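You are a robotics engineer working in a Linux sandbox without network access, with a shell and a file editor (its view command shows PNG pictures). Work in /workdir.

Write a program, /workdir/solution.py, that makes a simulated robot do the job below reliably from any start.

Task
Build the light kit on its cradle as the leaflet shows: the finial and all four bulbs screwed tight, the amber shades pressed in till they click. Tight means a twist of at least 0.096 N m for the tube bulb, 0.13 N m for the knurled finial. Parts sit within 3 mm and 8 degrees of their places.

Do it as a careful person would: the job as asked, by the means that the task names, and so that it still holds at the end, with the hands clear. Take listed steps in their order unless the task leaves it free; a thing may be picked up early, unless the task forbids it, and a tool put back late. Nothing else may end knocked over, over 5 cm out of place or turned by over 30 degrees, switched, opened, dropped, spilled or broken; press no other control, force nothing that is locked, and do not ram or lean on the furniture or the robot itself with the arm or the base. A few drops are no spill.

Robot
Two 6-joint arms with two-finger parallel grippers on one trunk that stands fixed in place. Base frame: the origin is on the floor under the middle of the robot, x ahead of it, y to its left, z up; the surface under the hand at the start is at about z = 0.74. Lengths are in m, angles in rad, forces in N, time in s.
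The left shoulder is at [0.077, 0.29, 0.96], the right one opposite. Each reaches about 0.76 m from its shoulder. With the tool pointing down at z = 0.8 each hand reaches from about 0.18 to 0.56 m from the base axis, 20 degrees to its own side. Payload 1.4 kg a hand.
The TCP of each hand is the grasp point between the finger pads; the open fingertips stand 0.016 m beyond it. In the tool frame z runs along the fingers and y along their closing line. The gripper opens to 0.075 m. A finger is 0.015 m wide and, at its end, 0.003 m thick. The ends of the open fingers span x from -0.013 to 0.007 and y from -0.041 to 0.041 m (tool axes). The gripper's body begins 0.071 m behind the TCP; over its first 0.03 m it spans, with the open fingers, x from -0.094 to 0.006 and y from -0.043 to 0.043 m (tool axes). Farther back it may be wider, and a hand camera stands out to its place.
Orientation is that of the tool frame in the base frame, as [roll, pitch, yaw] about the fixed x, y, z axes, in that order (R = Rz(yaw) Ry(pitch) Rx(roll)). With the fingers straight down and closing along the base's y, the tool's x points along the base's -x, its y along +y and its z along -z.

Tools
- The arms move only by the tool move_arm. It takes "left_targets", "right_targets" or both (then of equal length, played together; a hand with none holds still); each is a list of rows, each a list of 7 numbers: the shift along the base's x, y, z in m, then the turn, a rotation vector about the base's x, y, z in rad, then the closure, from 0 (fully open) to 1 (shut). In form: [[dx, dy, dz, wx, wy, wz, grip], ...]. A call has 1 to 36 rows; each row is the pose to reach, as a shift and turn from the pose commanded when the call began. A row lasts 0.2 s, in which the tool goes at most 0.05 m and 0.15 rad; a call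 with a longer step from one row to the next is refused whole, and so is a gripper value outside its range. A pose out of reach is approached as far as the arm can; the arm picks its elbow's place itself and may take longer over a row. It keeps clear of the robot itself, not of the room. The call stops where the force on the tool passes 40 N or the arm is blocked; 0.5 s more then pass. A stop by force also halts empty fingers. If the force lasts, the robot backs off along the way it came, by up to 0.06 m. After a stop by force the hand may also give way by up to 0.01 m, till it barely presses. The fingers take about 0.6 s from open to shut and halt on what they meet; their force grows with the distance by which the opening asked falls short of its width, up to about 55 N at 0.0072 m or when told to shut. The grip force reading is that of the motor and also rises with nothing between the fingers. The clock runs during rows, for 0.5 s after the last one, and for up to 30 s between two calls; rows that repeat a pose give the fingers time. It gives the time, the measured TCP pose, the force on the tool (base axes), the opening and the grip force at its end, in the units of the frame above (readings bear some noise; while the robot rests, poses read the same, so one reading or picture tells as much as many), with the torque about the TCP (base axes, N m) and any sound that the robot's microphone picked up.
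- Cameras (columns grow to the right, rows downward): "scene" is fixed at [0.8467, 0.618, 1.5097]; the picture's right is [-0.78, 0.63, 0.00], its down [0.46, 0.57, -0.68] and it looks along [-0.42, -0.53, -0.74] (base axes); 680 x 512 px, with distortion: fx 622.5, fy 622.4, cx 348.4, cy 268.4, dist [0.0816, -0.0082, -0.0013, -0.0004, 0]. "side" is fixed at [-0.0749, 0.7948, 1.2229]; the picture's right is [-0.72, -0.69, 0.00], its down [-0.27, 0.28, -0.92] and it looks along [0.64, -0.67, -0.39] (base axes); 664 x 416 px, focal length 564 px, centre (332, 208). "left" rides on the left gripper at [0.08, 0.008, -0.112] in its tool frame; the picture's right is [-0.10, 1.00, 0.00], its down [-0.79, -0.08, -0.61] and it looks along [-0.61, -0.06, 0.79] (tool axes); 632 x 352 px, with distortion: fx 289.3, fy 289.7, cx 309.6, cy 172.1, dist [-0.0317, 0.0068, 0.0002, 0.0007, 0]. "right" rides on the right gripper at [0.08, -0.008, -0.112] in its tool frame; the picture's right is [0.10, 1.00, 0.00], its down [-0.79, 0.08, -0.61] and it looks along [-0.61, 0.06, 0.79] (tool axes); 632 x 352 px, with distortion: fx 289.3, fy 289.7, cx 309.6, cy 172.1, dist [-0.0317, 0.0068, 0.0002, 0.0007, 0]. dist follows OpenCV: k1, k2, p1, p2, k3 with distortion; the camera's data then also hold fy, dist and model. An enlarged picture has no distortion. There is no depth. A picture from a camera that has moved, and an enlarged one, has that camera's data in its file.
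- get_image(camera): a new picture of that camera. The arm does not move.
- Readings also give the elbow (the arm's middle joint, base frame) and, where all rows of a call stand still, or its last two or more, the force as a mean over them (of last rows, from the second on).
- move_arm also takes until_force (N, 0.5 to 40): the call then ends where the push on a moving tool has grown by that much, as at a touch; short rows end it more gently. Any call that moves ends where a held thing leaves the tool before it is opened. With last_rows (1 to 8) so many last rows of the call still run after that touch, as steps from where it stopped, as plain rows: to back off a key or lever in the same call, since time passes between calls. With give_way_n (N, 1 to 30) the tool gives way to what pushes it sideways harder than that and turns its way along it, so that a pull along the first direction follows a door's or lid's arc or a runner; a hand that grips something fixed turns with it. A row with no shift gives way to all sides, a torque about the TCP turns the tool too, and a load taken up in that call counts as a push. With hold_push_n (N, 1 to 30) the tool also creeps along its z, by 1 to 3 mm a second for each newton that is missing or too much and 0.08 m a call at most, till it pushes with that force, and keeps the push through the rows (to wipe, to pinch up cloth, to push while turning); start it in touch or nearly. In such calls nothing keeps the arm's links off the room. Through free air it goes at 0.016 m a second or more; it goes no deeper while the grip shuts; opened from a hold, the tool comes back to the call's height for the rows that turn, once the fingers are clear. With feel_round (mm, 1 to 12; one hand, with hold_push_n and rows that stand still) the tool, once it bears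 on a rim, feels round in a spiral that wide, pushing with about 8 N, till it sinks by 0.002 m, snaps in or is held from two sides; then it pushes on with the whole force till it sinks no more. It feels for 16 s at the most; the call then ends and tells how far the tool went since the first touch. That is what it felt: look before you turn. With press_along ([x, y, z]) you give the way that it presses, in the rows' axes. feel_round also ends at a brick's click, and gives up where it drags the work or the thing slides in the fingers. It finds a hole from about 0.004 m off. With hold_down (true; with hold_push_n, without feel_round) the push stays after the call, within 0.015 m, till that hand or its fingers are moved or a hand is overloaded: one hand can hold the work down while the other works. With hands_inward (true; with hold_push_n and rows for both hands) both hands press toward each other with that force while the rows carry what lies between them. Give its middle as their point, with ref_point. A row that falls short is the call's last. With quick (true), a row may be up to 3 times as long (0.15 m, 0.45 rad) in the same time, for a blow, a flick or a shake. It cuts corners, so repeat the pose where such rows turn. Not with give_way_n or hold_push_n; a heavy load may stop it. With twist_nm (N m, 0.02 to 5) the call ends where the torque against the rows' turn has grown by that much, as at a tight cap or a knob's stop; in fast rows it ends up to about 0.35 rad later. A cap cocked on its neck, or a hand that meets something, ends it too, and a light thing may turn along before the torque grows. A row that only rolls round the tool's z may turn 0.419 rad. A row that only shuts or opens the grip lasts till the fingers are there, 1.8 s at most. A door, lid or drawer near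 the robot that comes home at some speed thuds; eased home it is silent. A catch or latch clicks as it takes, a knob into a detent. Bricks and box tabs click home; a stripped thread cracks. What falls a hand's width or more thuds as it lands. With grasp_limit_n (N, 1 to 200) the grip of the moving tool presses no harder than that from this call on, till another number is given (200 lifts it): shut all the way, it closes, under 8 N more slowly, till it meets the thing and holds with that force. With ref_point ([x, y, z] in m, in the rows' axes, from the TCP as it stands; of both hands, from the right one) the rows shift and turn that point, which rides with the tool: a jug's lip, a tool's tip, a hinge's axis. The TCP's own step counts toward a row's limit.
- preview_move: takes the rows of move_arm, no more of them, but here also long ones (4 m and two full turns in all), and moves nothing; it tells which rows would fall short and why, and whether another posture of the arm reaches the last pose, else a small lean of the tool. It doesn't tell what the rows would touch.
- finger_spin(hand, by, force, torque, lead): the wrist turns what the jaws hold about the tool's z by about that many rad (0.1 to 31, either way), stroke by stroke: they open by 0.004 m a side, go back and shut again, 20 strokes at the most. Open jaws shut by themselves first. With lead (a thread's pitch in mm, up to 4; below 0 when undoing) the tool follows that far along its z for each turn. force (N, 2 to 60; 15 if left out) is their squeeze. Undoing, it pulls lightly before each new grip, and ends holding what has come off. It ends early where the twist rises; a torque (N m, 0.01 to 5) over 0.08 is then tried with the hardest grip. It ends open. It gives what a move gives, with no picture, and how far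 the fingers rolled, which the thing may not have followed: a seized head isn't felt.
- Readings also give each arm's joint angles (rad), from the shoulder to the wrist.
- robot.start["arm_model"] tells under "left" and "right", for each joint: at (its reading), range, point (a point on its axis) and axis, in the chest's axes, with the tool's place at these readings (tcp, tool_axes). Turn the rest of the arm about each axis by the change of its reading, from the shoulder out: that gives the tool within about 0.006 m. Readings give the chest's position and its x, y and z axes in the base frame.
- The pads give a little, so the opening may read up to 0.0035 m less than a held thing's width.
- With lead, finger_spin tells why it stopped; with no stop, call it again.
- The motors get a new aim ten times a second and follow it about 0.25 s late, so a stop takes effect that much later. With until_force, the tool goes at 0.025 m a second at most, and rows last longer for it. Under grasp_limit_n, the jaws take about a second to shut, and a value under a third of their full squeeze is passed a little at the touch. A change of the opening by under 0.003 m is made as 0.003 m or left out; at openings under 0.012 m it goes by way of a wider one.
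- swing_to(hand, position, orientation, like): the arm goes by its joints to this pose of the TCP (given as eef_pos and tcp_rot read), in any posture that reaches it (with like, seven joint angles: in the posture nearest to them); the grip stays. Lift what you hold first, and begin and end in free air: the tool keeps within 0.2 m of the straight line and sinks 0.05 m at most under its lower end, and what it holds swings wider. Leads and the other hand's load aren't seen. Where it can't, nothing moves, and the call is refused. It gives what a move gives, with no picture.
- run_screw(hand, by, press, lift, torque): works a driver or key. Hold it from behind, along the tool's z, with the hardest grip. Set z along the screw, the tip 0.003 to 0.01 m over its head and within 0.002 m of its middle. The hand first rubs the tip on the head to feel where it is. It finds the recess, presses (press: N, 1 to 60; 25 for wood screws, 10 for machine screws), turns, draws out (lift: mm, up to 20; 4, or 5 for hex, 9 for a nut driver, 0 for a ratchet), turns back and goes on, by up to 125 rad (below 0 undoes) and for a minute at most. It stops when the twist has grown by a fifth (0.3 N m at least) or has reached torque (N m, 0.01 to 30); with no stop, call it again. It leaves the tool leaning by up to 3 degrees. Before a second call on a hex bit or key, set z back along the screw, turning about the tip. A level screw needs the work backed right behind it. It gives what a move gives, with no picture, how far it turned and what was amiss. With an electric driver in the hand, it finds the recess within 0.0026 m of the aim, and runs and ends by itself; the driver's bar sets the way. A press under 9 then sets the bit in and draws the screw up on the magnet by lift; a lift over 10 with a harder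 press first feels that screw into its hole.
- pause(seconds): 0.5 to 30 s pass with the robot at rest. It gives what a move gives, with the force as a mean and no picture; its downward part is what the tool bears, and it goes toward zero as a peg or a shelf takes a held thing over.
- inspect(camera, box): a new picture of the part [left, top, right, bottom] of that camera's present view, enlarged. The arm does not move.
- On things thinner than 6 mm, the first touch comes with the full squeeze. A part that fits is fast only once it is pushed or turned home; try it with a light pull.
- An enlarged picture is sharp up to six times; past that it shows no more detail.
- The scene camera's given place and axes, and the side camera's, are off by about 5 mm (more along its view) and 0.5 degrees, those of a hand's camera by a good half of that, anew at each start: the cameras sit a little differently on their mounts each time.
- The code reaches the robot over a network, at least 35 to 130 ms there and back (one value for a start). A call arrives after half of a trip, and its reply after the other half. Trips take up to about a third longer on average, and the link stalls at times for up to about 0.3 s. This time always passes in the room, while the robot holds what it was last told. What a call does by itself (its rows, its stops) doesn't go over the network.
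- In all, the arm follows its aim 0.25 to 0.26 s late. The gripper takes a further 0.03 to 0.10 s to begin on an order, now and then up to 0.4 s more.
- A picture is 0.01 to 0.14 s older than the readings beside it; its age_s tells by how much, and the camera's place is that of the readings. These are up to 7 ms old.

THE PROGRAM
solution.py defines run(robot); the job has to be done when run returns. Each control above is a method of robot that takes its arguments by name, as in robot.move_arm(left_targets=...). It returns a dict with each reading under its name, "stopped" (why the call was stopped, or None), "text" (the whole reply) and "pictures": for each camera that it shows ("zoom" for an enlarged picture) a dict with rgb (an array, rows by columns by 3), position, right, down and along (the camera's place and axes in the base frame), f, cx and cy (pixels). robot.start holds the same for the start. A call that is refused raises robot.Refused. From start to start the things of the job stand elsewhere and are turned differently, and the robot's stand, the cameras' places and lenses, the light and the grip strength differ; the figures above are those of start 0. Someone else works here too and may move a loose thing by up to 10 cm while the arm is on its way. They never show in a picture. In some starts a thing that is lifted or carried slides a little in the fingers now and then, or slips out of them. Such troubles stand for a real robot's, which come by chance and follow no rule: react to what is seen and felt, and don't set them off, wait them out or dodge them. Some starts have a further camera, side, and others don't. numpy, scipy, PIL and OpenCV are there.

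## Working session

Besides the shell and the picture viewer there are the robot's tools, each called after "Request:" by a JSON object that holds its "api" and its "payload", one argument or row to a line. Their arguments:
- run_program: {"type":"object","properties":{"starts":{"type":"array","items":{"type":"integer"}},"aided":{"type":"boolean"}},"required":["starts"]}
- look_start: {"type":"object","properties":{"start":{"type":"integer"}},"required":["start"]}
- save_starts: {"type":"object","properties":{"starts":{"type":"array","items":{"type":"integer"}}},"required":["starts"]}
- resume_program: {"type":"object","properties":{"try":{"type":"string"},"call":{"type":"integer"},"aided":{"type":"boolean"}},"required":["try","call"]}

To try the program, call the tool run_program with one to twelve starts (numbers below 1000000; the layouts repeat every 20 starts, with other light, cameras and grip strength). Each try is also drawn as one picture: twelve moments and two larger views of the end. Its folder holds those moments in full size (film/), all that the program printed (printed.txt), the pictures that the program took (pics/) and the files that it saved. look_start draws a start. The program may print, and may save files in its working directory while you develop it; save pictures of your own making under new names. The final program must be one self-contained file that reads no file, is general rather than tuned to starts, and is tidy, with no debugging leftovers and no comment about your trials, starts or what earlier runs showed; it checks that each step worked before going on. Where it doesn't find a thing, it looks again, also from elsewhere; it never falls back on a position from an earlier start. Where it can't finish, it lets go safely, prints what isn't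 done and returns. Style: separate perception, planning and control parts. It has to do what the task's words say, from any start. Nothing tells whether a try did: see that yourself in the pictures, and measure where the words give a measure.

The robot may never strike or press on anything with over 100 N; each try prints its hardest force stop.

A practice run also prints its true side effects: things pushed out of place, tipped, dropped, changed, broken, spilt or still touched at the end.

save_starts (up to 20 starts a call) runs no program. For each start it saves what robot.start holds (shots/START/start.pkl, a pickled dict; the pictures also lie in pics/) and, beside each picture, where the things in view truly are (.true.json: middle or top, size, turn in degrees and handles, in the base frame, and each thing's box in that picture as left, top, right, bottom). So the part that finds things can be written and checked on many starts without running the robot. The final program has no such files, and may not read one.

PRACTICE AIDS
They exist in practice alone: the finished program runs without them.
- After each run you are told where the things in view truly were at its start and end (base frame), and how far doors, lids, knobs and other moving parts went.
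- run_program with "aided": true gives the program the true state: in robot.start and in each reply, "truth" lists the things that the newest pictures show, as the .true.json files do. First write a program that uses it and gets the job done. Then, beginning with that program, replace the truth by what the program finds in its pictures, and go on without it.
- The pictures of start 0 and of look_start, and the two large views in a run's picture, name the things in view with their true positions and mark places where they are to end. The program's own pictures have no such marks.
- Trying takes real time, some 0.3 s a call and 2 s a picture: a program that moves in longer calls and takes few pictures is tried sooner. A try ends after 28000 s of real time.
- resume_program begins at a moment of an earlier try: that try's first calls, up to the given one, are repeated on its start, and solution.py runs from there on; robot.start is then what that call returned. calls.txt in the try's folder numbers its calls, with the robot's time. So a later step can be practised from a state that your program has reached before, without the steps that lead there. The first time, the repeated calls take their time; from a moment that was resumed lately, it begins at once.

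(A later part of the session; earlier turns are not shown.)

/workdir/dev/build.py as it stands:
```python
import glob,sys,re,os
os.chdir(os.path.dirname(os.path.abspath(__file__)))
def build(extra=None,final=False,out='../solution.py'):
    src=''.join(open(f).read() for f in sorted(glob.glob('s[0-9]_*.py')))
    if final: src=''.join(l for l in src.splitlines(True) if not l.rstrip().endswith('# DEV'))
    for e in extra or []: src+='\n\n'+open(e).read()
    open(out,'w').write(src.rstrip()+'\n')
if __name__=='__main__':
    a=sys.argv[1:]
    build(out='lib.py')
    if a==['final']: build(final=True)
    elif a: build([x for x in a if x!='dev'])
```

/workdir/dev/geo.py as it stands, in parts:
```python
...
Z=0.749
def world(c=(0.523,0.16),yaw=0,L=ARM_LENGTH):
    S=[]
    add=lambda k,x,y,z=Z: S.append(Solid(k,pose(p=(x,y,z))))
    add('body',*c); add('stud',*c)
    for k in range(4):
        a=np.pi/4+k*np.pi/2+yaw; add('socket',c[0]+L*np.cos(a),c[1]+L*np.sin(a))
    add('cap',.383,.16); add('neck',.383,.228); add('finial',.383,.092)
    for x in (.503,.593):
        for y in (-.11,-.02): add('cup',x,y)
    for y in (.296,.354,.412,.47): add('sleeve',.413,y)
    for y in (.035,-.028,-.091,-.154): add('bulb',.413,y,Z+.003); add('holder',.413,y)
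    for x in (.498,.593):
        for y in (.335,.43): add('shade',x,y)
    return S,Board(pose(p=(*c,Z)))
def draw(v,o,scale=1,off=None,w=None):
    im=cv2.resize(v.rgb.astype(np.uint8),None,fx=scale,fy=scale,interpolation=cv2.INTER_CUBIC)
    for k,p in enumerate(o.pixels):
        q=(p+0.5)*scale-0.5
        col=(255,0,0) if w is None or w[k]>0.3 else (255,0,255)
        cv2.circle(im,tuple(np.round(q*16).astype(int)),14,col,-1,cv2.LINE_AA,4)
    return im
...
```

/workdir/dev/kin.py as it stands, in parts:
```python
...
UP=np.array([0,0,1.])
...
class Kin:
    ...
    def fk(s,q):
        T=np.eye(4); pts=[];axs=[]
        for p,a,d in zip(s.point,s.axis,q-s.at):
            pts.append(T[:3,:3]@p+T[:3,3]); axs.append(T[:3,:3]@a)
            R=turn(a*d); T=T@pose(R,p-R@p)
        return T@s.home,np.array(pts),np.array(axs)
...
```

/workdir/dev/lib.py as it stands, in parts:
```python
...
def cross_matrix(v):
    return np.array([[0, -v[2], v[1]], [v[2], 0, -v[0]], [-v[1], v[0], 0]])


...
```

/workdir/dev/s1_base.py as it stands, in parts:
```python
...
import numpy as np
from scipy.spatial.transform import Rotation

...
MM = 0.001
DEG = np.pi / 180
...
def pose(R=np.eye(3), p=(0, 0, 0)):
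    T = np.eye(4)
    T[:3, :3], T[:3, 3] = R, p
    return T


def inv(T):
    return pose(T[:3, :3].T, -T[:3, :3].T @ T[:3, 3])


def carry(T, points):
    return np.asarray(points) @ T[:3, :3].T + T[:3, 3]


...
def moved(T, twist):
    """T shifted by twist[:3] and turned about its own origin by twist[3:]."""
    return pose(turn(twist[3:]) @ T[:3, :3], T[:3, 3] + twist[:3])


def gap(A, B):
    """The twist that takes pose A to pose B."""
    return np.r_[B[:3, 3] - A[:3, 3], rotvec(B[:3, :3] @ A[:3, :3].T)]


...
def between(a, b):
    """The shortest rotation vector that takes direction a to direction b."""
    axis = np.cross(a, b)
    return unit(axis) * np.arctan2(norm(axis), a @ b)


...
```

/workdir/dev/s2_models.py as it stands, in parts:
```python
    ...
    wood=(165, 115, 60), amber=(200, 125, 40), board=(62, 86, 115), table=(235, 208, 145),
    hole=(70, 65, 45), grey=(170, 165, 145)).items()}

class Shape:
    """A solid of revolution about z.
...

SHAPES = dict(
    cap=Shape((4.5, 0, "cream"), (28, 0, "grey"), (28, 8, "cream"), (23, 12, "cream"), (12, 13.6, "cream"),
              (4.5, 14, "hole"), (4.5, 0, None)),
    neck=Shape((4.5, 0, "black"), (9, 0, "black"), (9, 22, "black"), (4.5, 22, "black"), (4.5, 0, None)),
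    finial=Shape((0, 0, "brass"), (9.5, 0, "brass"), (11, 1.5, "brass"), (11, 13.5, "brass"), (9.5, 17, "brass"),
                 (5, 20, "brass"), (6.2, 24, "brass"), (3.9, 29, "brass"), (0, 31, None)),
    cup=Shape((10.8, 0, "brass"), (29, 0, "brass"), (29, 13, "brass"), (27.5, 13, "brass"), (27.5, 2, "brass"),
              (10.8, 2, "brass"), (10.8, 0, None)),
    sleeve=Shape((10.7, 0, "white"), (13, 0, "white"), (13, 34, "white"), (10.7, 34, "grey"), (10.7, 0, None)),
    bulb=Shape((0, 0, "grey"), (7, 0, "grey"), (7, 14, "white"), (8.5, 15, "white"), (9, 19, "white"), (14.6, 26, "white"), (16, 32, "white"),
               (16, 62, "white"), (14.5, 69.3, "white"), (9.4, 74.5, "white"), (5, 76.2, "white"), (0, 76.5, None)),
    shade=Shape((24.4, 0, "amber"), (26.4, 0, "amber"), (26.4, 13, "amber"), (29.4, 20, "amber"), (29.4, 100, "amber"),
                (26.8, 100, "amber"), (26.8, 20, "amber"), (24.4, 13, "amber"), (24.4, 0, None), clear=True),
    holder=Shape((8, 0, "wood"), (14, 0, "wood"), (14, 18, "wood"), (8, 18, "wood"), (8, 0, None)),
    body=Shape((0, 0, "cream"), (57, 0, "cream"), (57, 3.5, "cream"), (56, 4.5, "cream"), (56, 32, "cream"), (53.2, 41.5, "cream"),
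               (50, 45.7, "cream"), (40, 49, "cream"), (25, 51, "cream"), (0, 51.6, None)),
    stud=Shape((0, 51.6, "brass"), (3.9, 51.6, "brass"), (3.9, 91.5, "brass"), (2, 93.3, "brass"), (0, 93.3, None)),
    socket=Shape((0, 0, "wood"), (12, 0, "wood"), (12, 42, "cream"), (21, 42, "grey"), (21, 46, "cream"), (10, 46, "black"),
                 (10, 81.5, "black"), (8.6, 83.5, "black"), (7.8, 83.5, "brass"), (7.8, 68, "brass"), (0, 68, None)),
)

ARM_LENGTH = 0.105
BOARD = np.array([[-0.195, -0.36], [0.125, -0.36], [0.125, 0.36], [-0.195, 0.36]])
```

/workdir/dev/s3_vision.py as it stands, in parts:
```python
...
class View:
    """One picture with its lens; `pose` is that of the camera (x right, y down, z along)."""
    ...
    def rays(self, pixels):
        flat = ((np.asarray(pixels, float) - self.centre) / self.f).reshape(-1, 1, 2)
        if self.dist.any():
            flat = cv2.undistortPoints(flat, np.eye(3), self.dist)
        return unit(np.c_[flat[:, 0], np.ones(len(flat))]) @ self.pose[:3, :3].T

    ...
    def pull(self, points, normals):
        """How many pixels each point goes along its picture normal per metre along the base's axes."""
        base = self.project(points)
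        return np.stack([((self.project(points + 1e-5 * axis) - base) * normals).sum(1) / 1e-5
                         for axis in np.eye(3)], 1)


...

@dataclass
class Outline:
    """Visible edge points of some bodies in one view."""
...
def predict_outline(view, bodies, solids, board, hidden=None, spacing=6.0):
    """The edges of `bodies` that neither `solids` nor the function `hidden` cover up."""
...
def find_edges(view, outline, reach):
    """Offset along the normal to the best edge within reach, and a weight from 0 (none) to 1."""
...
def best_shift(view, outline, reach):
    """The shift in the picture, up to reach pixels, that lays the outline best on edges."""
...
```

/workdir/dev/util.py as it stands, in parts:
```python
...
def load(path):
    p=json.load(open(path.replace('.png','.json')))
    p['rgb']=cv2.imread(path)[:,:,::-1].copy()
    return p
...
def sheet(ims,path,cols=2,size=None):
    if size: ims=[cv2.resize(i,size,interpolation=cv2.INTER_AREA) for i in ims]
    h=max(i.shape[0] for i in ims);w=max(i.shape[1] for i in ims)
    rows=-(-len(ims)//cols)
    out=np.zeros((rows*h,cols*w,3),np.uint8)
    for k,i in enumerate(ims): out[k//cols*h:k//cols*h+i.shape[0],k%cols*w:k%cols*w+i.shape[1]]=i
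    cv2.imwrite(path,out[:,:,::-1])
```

```bash
cd /workdir; python3 - <<'EOF'
s=open('dev/s2_models.py').read()
a=s.index('SHAPES = dict('); 
s=s[:a]+'''SHAPES = dict(
    cap=Shape((4.5, 0, "cream"), (28, 0, "grey"), (28, 8, "cream"), (23, 12.3, "cream"), (12, 13.8, "cream"),
              (4.5, 14, "hole"), (4.5, 0, None)),
    neck=Shape((4.5, 0, "black"), (9, 0, "black"), (9, 22, "black"), (4.5, 22, "black"), (4.5, 0, None)),
    finial=Shape((0, 0, "brass"), (9.2, 0, "brass"), (11, 2.5, "brass"), (11, 14, "brass"), (9.5, 17, "brass"),
                 (5, 20, "brass"), (6.2, 24, "brass"), (3.9, 29.1, "brass"), (0, 30.9, None)),
    cup=Shape((10.9, 0, "brass"), (29, 0, "brass"), (29, 12.8, "brass"), (27.6, 12.8, "brass"), (27.6, 2, "brass"),
              (10.9, 2, "brass"), (10.9, 0, None)),
    sleeve=Shape((10.7, 0, "white"), (13, 0, "white"), (13, 34, "white"), (10.7, 34, "grey"), (10.7, 0, None)),
    bulb=Shape((0, 0, "grey"), (7, 0, "grey"), (7, 14, "white"), (9.6, 18.5, "white"), (14.5, 25.5, "white"),
               (16, 31.4, "white"), (16, 62.2, "white"), (14.5, 69.2, "white"), (9.2, 74.6, "white"),
               (5, 76.2, "white"), (0, 76.4, None)),
    shade=Shape((24.2, 0, "amber"), (25.3, 0, "amber"), (25.3, 11.5, "amber"), (29.4, 21.5, "amber"),
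                (29.4, 100, "rim"), (26.5, 100, "amber"), (26.5, 21.5, "amber"), (24.2, 11.5, "amber"),
                (24.2, 0, None), clear=True),
    holder=Shape((7.7, 0, "wood"), (14, 0, "wood"), (14, 18, "wood"), (7.7, 18, "wood"), (7.7, 0, None)),
    body=Shape((0, 0, "cream"), (57, 0, "cream"), (57, 3.8, "cream"), (56, 5, "cream"), (56, 32, "cream"),
               (53, 42, "cream"), (47.7, 46.5, "cream"), (42, 49.8, "cream"), (25, 51.5, "cream"), (0, 52, None)),
    stud=Shape((0, 52, "brass"), (3.9, 52, "brass"), (3.9, 91.8, "brass"), (1.7, 93.5, "brass"), (0, 93.5, None)),
    socket=Shape((0, 0, "wood"), (12, 0, "wood"), (12, 42, "cream"), (21, 42, "grey"), (21, 46, "cream"),
                 (10, 46, "black"), (10, 81.6, "black"), (8.9, 83.8, "black"), (7.8, 83.8, "brass"),
                 (7.8, 65.5, "brass"), (0, 65.5, None)),
)

# The kit's own frame lies on the board under the stud; x points away from the board's lettering.
SOCKET_SPOTS = 0.105 * np.sqrt(0.5) * np.array([[1, -1, 0], [1, 1, 0], [-1, -1, 0], [-1, 1, 0]])
BOARD = np.array([[-0.195, -0.359], [0.124, -0.359], [0.124, 0.359], [-0.195, 0.359]])

# A finger, in tool axes, with y counted outward from its gripping face.
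FINGER_BLOCKS = [np.array(block) * MM for block in (
    [(x, y, z) for x, z, thick in ((7, 16, 3), (-9, 16, 3), (7, -16, 9), (-36, -16, 9)) for y in (0, thick)],
    [(x, y, z) for x, z, thick in ((7, -16, 9), (-36, -16, 9), (7, -52, 25), (-70, -52, 25),
                                   (7, -70, 26), (-94, -70, 26)) for y in (0, thick)])]
PALM_BLOCK = np.array(list(itertools.product((-94, 7), (-50, 50), (-101, -63)))) * MM
# Its straight edges that the hand camera sees: two ends, and a point on the finger's side of the edge.
FINGER_EDGES = np.array([[(5.6, 3.67, 10.2), (5.7, 7.82, -12.5), (0, 2, -10)],
                         [(5.9, 10.8, -19.6), (5.7, 23.5, -49.5), (0, 5, -30)],
                         [(-7.8, -0.28, 12.7), (-41.4, 1.31, -24.2), (0, 4, -20)],
                         [(6.51, 0.87, 13.7), (6.65, 2.43, 14.34), (0, 2, 0)]]) * MM


def on_finger(points, side, opening):
    return points * (1, side, 1) + (0, side * opening / 2, 0)

'''
s=s.replace('hole=(70, 65, 45), grey=(170, 165, 145))','hole=(70, 65, 45), grey=(170, 165, 145), rim=(330, 260, 90))')
open('dev/s2_models.py','w').write(s)
s=open('dev/s1_base.py').read()
s=s.replace("from scipy.spatial.transform","from scipy.spatial import ConvexHull\nfrom scipy.spatial.transform")
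open('dev/s1_base.py','w').write(s)
s=open('dev/s3_vision.py').read()
s=s.replace('''@dataclass
class Outline''','''def hand_cover(tool, opening, margin=1.5 * MM):
    """A function that tells which points a hand at pose `tool` hides from a view."""
    blocks = [PALM_BLOCK] + [on_finger(b, side, opening) for b in FINGER_BLOCKS for side in (-1, 1)]
    faces = [ConvexHull(block).equations for block in blocks]

    def hidden(view, points):
        eye, points = carry(inv(tool), view.eye), carry(inv(tool), points)
        covered = np.zeros(len(points), bool)
        for face in faces:
            outside, rate = face[:, :3] @ eye + face[:, 3] - margin, (points - eye) @ face[:, :3].T
            t = -outside / np.where(rate == 0, 1e-12, rate)
            covered |= np.where(rate < 0, t, 0).max(1) < np.where(rate >= 0, t, 1).min(1).clip(max=1)
        return covered

    return hidden


@dataclass
class Outline''')
open('dev/s3_vision.py','w').write(s)
s=open('dev/geo.py').read().replace('L=ARM_LENGTH','L=0.105')
open('dev/geo.py','w').write(s)
EOF
python3 dev/build.py; cat > dev/pnp.py <<'EOF'
from fing0 import *
import time
S,B=world(); nom,mounts=pickle.load(open('/workdir/tmp/mounts.pkl','rb'))
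def fit(views,M,w,reaches):
    T0=views[0].pose.copy(); x=np.zeros(6)
    for reach in reaches:
        H=np.diag(np.array([.01]*3+[.05]*3)**-2.); g=-H@x; st=[]
        for v in views:
            v.pose=moved(T0,x); z=v.f[0]/289
            if z>1.2 and reach>5: continue
            o=predict_outline(v,S+[B],S,B,hand_cover(v.pose@inv(M),w),spacing=5 if z<1.2 else 7)
            if not len(o): continue
            r=int(reach*z); off,wt=find_edges(v,o,r); wt=wt/(1+(off/(r/4))**2)*(0.3 if z<1.2 else 0.5)
            G=v.pull(o.points,o.normals); J=-np.c_[G,np.cross(o.points-v.eye,G)]
            H+=J.T@(J*wt[:,None]); g+=J.T@(wt*off); st.append((len(o),((abs(off)<1)&(wt>0.05)).mean(),np.sqrt((wt*off**2).sum()/wt.sum())))
        x=gap(T0,moved(moved(T0,x),np.linalg.solve(H,g)))
    for v in views: v.pose=moved(T0,x)
    return np.linalg.inv(H),st
out=[]; ims=[]
for s in (0,1,4):
    L=pickle.load(open(f'/workdir/runs/005_start{s}/log.pkl','rb'))
    for i,l in enumerate(L):
        if l['tag']!='full': continue
        h=l['hand']; M=mounts[s,h]; v=View(l['pic']); z=View(L[i+1]['pic']); Tr=v.pose.copy(); t=time.time()
        best=None
        for roll in (0,-3,3):
            v.pose=moved(Tr,np.r_[0,0,0,Tr[:3,2]*roll*DEG])
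            o=predict_outline(v,S+[B],S,B,hand_cover(v.pose@inv(M),0.075)); sh=best_shift(v,o,40); m=o.pixels.mean(0); a,b=v.rays([m,m+sh])
            v.pose=moved(v.pose,np.r_[0,0,0,between(b,a)])
            C,st=fit([v,z],M,0.075,[14,12,10,8,6,5,4,3,3,2])
            if best is None or st[0][1]>best[1][0][1]: best=(C,st,v.pose.copy())
            if st[0][1]>0.65: break
        C,st,v.pose=best; z.pose=v.pose
        e=gap(Tr@inv(nom[h]),v.pose@inv(M))
        if s==0 or st[0][1]<0.6: print(s,h[0],i,e[:3]*1000,e[3:]/DEG,'sd',np.sqrt(np.diag(C))[:3].max().round(5)*1000,np.array(st).ravel(),'%.1fs'%(time.time()-t))
        out.append(dict(s=s,h=h,Tr=Tr,T=v.pose.copy(),C=C,read=l['read'],q=st[0][1]))
        if s==0 and i in (2,12): ims+=[draw(u,predict_outline(u,S+[B],S,B,hand_cover(v.pose@inv(M),0.075))) for u in (v,z)]
pickle.dump(out,open('/workdir/tmp/pnp.pkl','wb')); sheet(ims,'/workdir/tmp/a.png',2)
EOF
cd dev; python3 pnp.py
```

```text
0 l 0 [ 0.6  -0.27  0.39] [-2.51 -0.13 -0.73] sd 0.74 [991.     0.72   0.45 593.     0.71   0.51] 0.4s
0 l 2 [-1.25 -0.4   1.54] [-2.21  0.26 -1.35] sd 0.39 [1258.      0.7     0.48  716.      0.78    0.46] 0.4s
0 l 4 [-2.04 -0.21  1.31] [-1.71  0.05 -1.8 ] sd 0.22 [1254.      0.7     0.46  842.      0.72    0.5 ] 0.4s
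0 l 6 [0.12 0.18 3.14] [-1.62 -1.42 -1.51] sd 0.19 [1157.      0.77    0.42 1043.      0.78    0.48] 0.5s
0 l 8 [-2.19  2.02  1.18] [-1.07 -0.05 -2.01] sd 0.25 [880.     0.73   0.46 477.     0.81   0.44] 0.3s
0 l 10 [-2.9   1.53  0.95] [-0.39 -0.31 -2.38] sd 0.3 [595.     0.75   0.41 369.     0.86   0.41] 0.3s
0 l 12 [-1.74  3.68  0.45] [ 0.26  0.51 -1.54] sd 2.17 [90.    0.81  0.36 44.    0.82  0.34] 0.3s
0 l 14 [-3.34  3.78  2.27] [-0.58 -0.85 -2.14] sd 0.63 [328.     0.78   0.39 256.     0.7    0.56] 0.3s
0 l 16 [-1.75  3.1  -1.81] [-0.13  0.8  -2.32] sd 0.5599999999999999 [257.     0.72   0.38 112.     0.88   0.33] 0.3s
0 l 18 [-2.87  2.11  1.91] [-0.47 -0.17 -2.27] sd 0.33 [330.     0.67   0.44 178.     0.73   0.53] 0.3s
0 l 20 [-2.51  2.1   3.3 ] [-0.96 -1.18 -1.91] sd 0.39 [536.     0.71   0.46 321.     0.68   0.55] 0.3s
0 l 22 [-2.01  1.41  1.95] [-0.94 -0.4  -2.13] sd 0.19 [989.     0.71   0.46 636.     0.73   0.53] 0.4s
0 l 24 [-1.97 -0.31  1.27] [-2.03  0.35 -1.76] sd 0.2 [804.     0.72   0.45 643.     0.73   0.53] 0.4s
0 l 26 [-1.61  3.12  0.52] [-1.15  0.11 -1.83] sd 0.18000000000000002 [1102.      0.69    0.43  882.      0.7     0.52] 0.4s
0 l 28 [-2.62  1.14 -0.37] [-1.55  1.09 -1.63] sd 0.17 [925.     0.72   0.42 704.     0.82   0.41] 0.4s
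0 l 30 [-0.03  0.17  0.47] [-2.05 -0.24 -1.33] sd 0.25 [868.     0.77   0.4  651.     0.78   0.47] 0.4s
0 l 32 [-1.1  -0.7   1.32] [-1.86 -0.05 -1.85] sd 0.23 [1208.      0.75    0.42  575.      0.84    0.38] 0.4s
0 l 34 [-0.05 -0.28  2.25] [-2.1  -1.   -1.75] sd 0.27999999999999997 [709.     0.79   0.43 469.     0.78   0.5 ] 0.3s
0 l 36 [-2.43  1.79  2.38] [-0.78 -0.28 -2.24] sd 0.37 [323.     0.65   0.51 282.     0.7    0.6 ] 0.3s
0 l 38 [-1.48  1.5   1.52] [-1.79  0.01 -1.57] sd 0.21000000000000002 [1250.      0.68    0.48  835.      0.72    0.51] 0.4s
0 r 50 [ 2.7  -1.26 -1.44] [-2.02  0.65 -4.27] sd 1.47 [579.     0.66   0.48  65.     0.6    0.63] 0.3s
0 r 52 [-1.72 -0.89 -1.63] [-0.9   1.79 -4.67] sd 0.48000000000000004 [833.     0.68   0.45 362.     0.6    0.59] 0.4s
0 r 54 [-2.9   0.09 -2.16] [-0.15  2.24 -4.68] sd 0.33 [776.     0.64   0.47 443.     0.65   0.64] 1.0s
0 r 56 [-4.01  1.06 -4.98] [ 1.44  2.89 -4.33] sd 1.03 [413.     0.72   0.48 228.     0.7    0.65] 0.2s
0 r 58 [-2.   -3.64 -4.64] [ 0.54  3.22 -4.51] sd 0.35 [916.     0.66   0.53 691.     0.62   0.69] 0.4s
0 r 60 [-1.68 -6.19 -4.89] [-0.27  3.04 -4.67] sd 0.15 [1318.      0.68    0.49 1134.      0.72    0.54] 0.5s
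0 r 62 [ 0.42 -5.62 -4.49] [ 0.67  1.41 -4.47] sd 0.16 [831.     0.75   0.43 730.     0.69   0.55] 0.4s
0 r 64 [-1.91 -1.01 -1.68] [-0.91  1.8  -4.71] sd 0.49 [837.     0.67   0.46 364.     0.6    0.62] 0.4s
```

View /workdir/tmp/a.png

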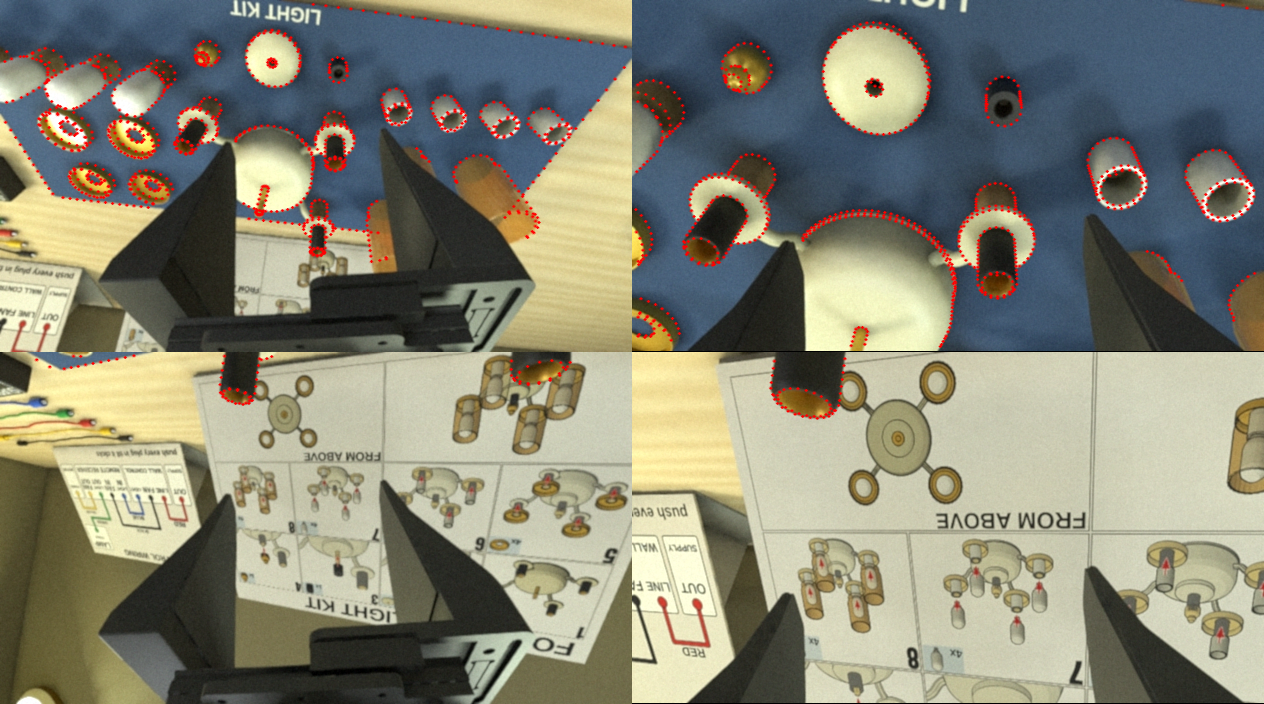

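```bash
cd /workdir/dev; cat > err.py <<'EOF'
from fing0 import *
from kin import Kin
D=pickle.load(open('/workdir/tmp/pnp.pkl','rb')); nom,mounts=pickle.load(open('/workdir/tmp/mounts.pkl','rb'))
def feats(k,r,h,model):
    q=np.array(r[h+'_joint angles'])[[0,1,3,4,5,6]]; F,P,A=k.fk(q); p=F[:3,3]
    J=np.vstack([np.cross(A,p-P).T,A.T])
    cols=[];sig=[]
    if 'off' in model: cols+=[J]; sig+=[0.02]*6
    if 'tool' in model: cols+=[np.kron(np.eye(2),F[:3,:3])]; sig+=[0.003]*3+[0.05]*3
    if 'grav' in model:
        ms=[(1,(P[1]+P[2])/2,1.5),(2,(P[2]+P[3])/2,1.0),(3,P[4],0.4),(5,p-0.11*F[:3,2]-0.044*F[:3,0],0.8)]
        tau=np.array([sum(m*9.8*np.cross(c-P[j],-UP)@A[j] for i,c,m in ms if i>=j) for j in range(6)])
        cols+=[(J*tau)[:,1:5]]; sig+=[0.003,0.003,0.02,0.02]
    if 'gain' in model: cols+=[J*(q-k.at)]; sig+=[0.01]*6
    if 'base' in model:
        cols+=[np.block([[np.eye(3),-cross_matrix(p-P[0])],[np.zeros((3,3)),np.eye(3)]])]; sig+=[0.003]*3+[0.01]*3
    return np.hstack(cols),np.array(sig)
for model in (['tool'],['off','tool'],['off','tool','grav'],['off','tool','gain'],['off','tool','base'],['off','tool','grav','gain','base']):
  print(model)
  for s in (0,1,4):
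    st=pickle.load(open(f'/workdir/shots/{s}/start.pkl','rb'))
    for h in ('left','right'):
        k=Kin(st['arm_model'][h],np.array([0,0,.96])); M=mounts[s,h]; rows=[]
        for d in D:
            if d['s']==s and d['h']==h:
                Tt=d['T']@inv(M); e=gap(d['Tr']@inv(nom[h]),Tt); Ad=np.eye(6); Ad[:3,3:]=-cross_matrix(Tt[:3,3]-d['T'][:3,3])
                W=np.linalg.inv(Ad@d['C']@Ad.T+np.diag(np.array([2e-4]*3+[1e-3]*3)**2)); X,sig=feats(k,d['read'],h,model); rows.append((X,e,W))
        x=np.linalg.solve(sum(X.T@W@X for X,e,W in rows)+np.diag(sig**-2.),sum(X.T@W@e for X,e,W in rows))
        R=np.array([e-X@x for X,e,W in rows])
        if h=='left' or len(model)==3 and 'grav' in model: print(' ',s,h[0],'rms mm',np.sqrt((R[:,:3]**2).mean(0))*1000,'deg',np.sqrt((R[:,3:]**2).mean(0))/DEG, (x*1000).round(1) if model==['off','tool','grav'] else '')
EOF
python3 err.py
```

```text
['tool']
  0 l rms mm [0.99 1.32 1.25] deg [0.63 0.95 0.23] 
  1 l rms mm [1.51 2.57 2.04] deg [0.85 1.02 0.16] 
  4 l rms mm [2.1  2.27 2.18] deg [0.72 0.67 0.21] 
['off', 'tool']
  0 l rms mm [0.74 0.84 0.72] deg [0.23 0.28 0.19] 
  1 l rms mm [0.98 1.93 0.83] deg [0.22 0.19 0.11] 
  4 l rms mm [1.76 1.79 1.11] deg [0.22 0.21 0.22] 
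['off', 'tool', 'grav']
  0 l rms mm [0.72 0.66 0.61] deg [0.21 0.17 0.19] [-15.  -24.3  23.9 -12.7 -39.3  -6.6   0.3   1.    0.2   1.4   3.3  29.1   1.7  -2.8  12.8  -4.2]
  0 r rms mm [0.74 1.71 0.61] deg [0.09 0.1  0.07] [ -2.3  26.3 -15.4  13.3  30.2  17.   -4.9   3.8  -0.9  -8.9  -6.4  60.3  -2.4   4.1  17.1  32.3]
  1 l rms mm [0.89 1.85 0.6 ] deg [0.22 0.18 0.11] [  9.3  18.1 -17.7  32.6  30.7  -3.5  -0.1   0.    2.4  -2.2   4.2  21.5  -0.3  -2.1  20.1  -6.7]
  1 r rms mm [0.52 0.57 0.95] deg [0.11 0.1  0.1 ] [ -5.1 -28.4  44.4 -51.9 -15.3   2.5   1.8   1.9  -2.1  -0.1  -5.   -7.9   0.   -1.6  10.2  34.4]
  4 l rms mm [1.68 1.69 0.93] deg [0.23 0.15 0.22] [ -2.1  16.5 -17.9  31.9   6.8   5.7  -0.2  -1.4   2.5  -0.8   2.9 -18.6  -0.2  -2.   19.   -4.5]
  4 r rms mm [0.75 0.57 0.82] deg [0.1  0.07 0.07] [  4.2  -0.2  13.6 -14.5  22.7   6.7   1.    2.7  -2.7  -1.8  -4.4   8.6  -0.6  -0.5  12.3  44.1]
['off', 'tool', 'gain']
  0 l rms mm [0.64 0.66 0.63] deg [0.21 0.17 0.19] 
  1 l rms mm [0.58 0.7  0.49] deg [0.21 0.15 0.23] 
  4 l rms mm [1.51 0.85 0.87] deg [0.22 0.13 0.31] 
['off', 'tool', 'base']
  0 l rms mm [0.56 0.82 0.45] deg [0.17 0.27 0.22] 
  1 l rms mm [0.47 0.75 0.45] deg [0.14 0.19 0.11] 
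  4 l rms mm [1.52 0.89 0.95] deg [0.15 0.21 0.21] 
['off', 'tool', 'grav', 'gain', 'base']
  0 l rms mm [0.51 0.63 0.34] deg [0.1  0.16 0.21] 
  1 l rms mm [0.46 0.57 0.32] deg [0.08 0.11 0.11] 
  4 l rms mm [1.47 0.76 0.77] deg [0.11 0.11 0.21] 
```

```bash
cd /workdir/dev; python3 - <<'EOF'
s=open('err.py').read()
s=s.replace("    return np.hstack(cols)","""    if 'back' in model:
        pq=PREV.get(h,k.at); sg=np.clip((q-pq)/0.01,-1,1); PREV[h]=q; cols+=[J*sg]; sig+=[0.005]*6
    if 'gsign' in model: cols+=[(J*np.tanh(tau/0.05))[:,3:]]; sig+=[0.005]*3
    if 'sin' in model: cols+=[J*np.sin(q),J*np.cos(q)]; sig+=[0.01]*12
    return np.hstack(cols)""")
s=s.replace("for model in (['tool'],['off','tool'],['off','tool','grav'],['off','tool','gain'],['off','tool','base'],['off','tool','grav','gain','base']):","b=['off','tool','grav']\nfor model in (b+['back'],b+['back','gsign'],b+['back','gain'],b+['back','base'],b+['back','sin'],b+['back','gain','base','gsign']):")
s=s.replace("rows=[]\n","rows=[]; PREV={}\n").replace("if h=='left' or len(model)==3 and 'grav' in model","if h=='left'").replace("(x*1000).round(1) if model==['off','tool','grav'] else ''","(x[12:]*1000).round(1) if len(model)<6 else ''")
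open('err.py','w').write(s)
EOF
python3 err.py
```

```text
['off', 'tool', 'grav', 'back']
  0 l rms mm [0.72 0.51 0.6 ] deg [0.21 0.16 0.16] [ 1.4 -3.1 12.3  8.9 -1.5  0.3 -0.3 -0.7  0.1 -0.4]
  1 l rms mm [0.8  1.74 0.51] deg [0.22 0.17 0.11] [-0.4 -2.9 19.1 10.2 -1.6  0.5  0.6 -0.2  1.2 -0.4]
  4 l rms mm [1.53 1.61 0.88] deg [0.23 0.14 0.23] [-0.4 -3.8 18.4 13.  -2.4  0.4  0.5 -0.1  0.1 -0.1]
['off', 'tool', 'grav', 'back', 'gsign']
  0 l rms mm [0.66 0.54 0.6 ] deg [0.21 0.16 0.16] [  1.5  -2.3   9.7 -20.1  -1.4   0.3  -0.2  -0.7   0.3  -0.3   4.9   4.   -0.1]
  1 l rms mm [0.7  1.74 0.54] deg [0.22 0.16 0.12] [-0.3 -1.6 15.3 16.9 -1.6  0.5  0.7  0.2  1.1 -0.6  6.  -2.8  0.9]
  4 l rms mm [1.46 1.6  0.9 ] deg [0.23 0.13 0.23] [-0.3 -2.5 14.6 11.7 -2.4  0.3  0.6  0.2  0.2 -0.2  7.  -1.3  0.3]
['off', 'tool', 'grav', 'back', 'gain']
  0 l rms mm [0.63 0.51 0.61] deg [0.21 0.16 0.16] [ -1.1  -0.8  -1.2  10.   -1.1  11.2  -7.3 -13.2  -2.   -0.3  -1.5   0.3  -0.1  -0.9   0.   -0.3]
  1 l rms mm [0.52 0.49 0.48] deg [0.21 0.15 0.23] [ -1.4  -1.7  13.9 -16.8 -18.2   6.8   4.7  -0.4 -13.8  -3.2  -1.5   0.3  -0.   -0.2  -0.3  -0.3]
  4 l rms mm [1.45 0.72 0.87] deg [0.22 0.14 0.31] [ -0.6  -3.2  12.   -6.4 -16.5  -0.6   2.2  -2.3 -11.   -3.   -2.1   0.3   0.1  -0.2  -0.8   0.1]
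['off', 'tool', 'grav', 'back', 'base']
  0 l rms mm [0.5  0.46 0.29] deg [0.11 0.17 0.19] [  0.7   0.2  11.5  25.8   0.1   2.7  -0.5   3.3 -15.4   2.3  -1.8   0.1   0.2   0.2  -0.6  -0.4]
  1 l rms mm [0.42 0.33 0.29] deg [0.08 0.11 0.08] [  0.5   0.5  11.9  23.1   8.8  -1.2  -1.3   3.8 -16.   -1.9  -1.8   0.1   0.1   0.2  -0.9  -0.4]
  4 l rms mm [1.39 0.6  0.77] deg [0.1  0.11 0.19] [  0.5  -0.4  11.6  28.6   7.9  -0.7  -0.4   2.  -18.5   0.3  -2.3   0.    0.2   0.2  -1.   -0.2]
['off', 'tool', 'grav', 'back', 'sin']
  0 l rms mm [0.58 0.5  0.57] deg [0.21 0.17 0.15] [-1.1 -1.4  6.  11.6 -1.4  0.3 -0.1 -1.1  0.3 -0.2 -1.4 14.4  8.3 -0.3 31.  -0.2  5.4 -3.7  4.3 10.2  5.8  0.6]
  1 l rms mm [0.4  0.48 0.5 ] deg [0.21 0.14 0.22] [ -1.   -3.4  24.3 -16.3  -1.5   0.3   0.   -0.2  -0.3  -0.2 -18.6   2.5  15.   11.    4.4  -4.   -2.2  -9.5  -9.   -0.8  13.    1.7]
  4 l rms mm [1.37 0.71 0.86] deg [0.22 0.13 0.31] [ -0.3  -4.8  22.7  -9.   -2.2   0.1   0.1  -0.3  -0.8   0.2 -17.   -0.9  21.9  11.2  11.6  -3.7  -3.4  -5.   -8.    1.5  11.6   3.7]
['off', 'tool', 'grav', 'back', 'gain', 'base', 'gsign']
  0 l rms mm [0.37 0.48 0.29] deg [0.1  0.17 0.18] 
  1 l rms mm [0.32 0.36 0.27] deg [0.07 0.1  0.08] 
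  4 l rms mm [1.34 0.61 0.77] deg [0.1 0.1 0.2] 
```

```bash
cd /workdir && ls -la . dev runs && wc -l dev/*.py
```

```text
.:
total 40
drwxr-xr-x  8 agent agent 4096 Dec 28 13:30 .
drwxr-xr-x 22 root  root  4096 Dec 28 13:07 ..
drwxr-xr-x  2 agent agent 4096 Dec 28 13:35 dev
drwxr-xr-x  2 agent agent 4096 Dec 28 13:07 pics
drwxr-xr-x 10 agent agent 4096 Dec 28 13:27 runs
drwxr-xr-x 22 agent agent 4096 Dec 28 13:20 shots
-rw-r--r--  1 agent agent 2896 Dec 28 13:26 solution.py
drwxr-xr-x  3 agent agent 4096 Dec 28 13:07 start0
drwxr-xr-x  2 agent agent 4096 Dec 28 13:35 tmp

dev:
total 100
drwxr-xr-x 2 agent agent  4096 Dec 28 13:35 .
drwxr-xr-x 8 agent agent  4096 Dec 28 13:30 ..
-rw-r--r-- 1 agent agent  4502 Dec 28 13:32 ba.py
-rw-r--r-- 1 agent agent   549 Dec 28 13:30 build.py
-rw-r--r-- 1 agent agent  2277 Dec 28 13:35 err.py
-rw-r--r-- 1 agent agent  3836 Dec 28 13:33 fing.py
-rw-r--r-- 1 agent agent  1214 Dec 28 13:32 fing0.py
-rw-r--r-- 1 agent agent  1622 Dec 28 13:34 geo.py
-rw-r--r-- 1 agent agent  1522 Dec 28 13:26 kin.py
-rw-r--r-- 1 agent agent 21110 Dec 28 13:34 lib.py
-rw-r--r-- 1 agent agent  2271 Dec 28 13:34 pnp.py
-rw-r--r-- 1 agent agent  2298 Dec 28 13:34 s1_base.py
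-rw-r--r-- 1 agent agent  7199 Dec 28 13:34 s2_models.py
-rw-r--r-- 1 agent agent 11614 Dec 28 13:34 s3_vision.py
-rw-r--r-- 1 agent agent   349 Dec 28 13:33 t.py
-rw-r--r-- 1 agent agent  1553 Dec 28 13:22 util.py

runs:
total 40
drwxr-xr-x 10 agent agent 4096 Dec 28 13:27 .
drwxr-xr-x  8 agent agent 4096 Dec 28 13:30 ..
drwxr-xr-x  4 agent agent 4096 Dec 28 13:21 002_start1
drwxr-xr-x  4 agent agent 4096 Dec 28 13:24 003_start0
drwxr-xr-x  4 agent agent 4096 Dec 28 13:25 004_start13
drwxr-xr-x  4 agent agent 4096 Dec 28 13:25 004_start3
drwxr-xr-x  4 agent agent 4096 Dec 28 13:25 004_start5
drwxr-xr-x  4 agent agent 4096 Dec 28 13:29 005_start0
drwxr-xr-x  4 agent agent 4096 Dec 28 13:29 005_start1
drwxr-xr-x  4 agent agent 4096 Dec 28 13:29 005_start4
   83 dev/ba.py
   12 dev/build.py
   35 dev/err.py
   68 dev/fing.py
   23 dev/fing0.py
   36 dev/geo.py
   32 dev/kin.py
  458 dev/lib.py
   38 dev/pnp.py
   93 dev/s1_base.py
  122 dev/s2_models.py
  244 dev/s3_vision.py
    8 dev/t.py
   34 dev/util.py
 1286 total
```

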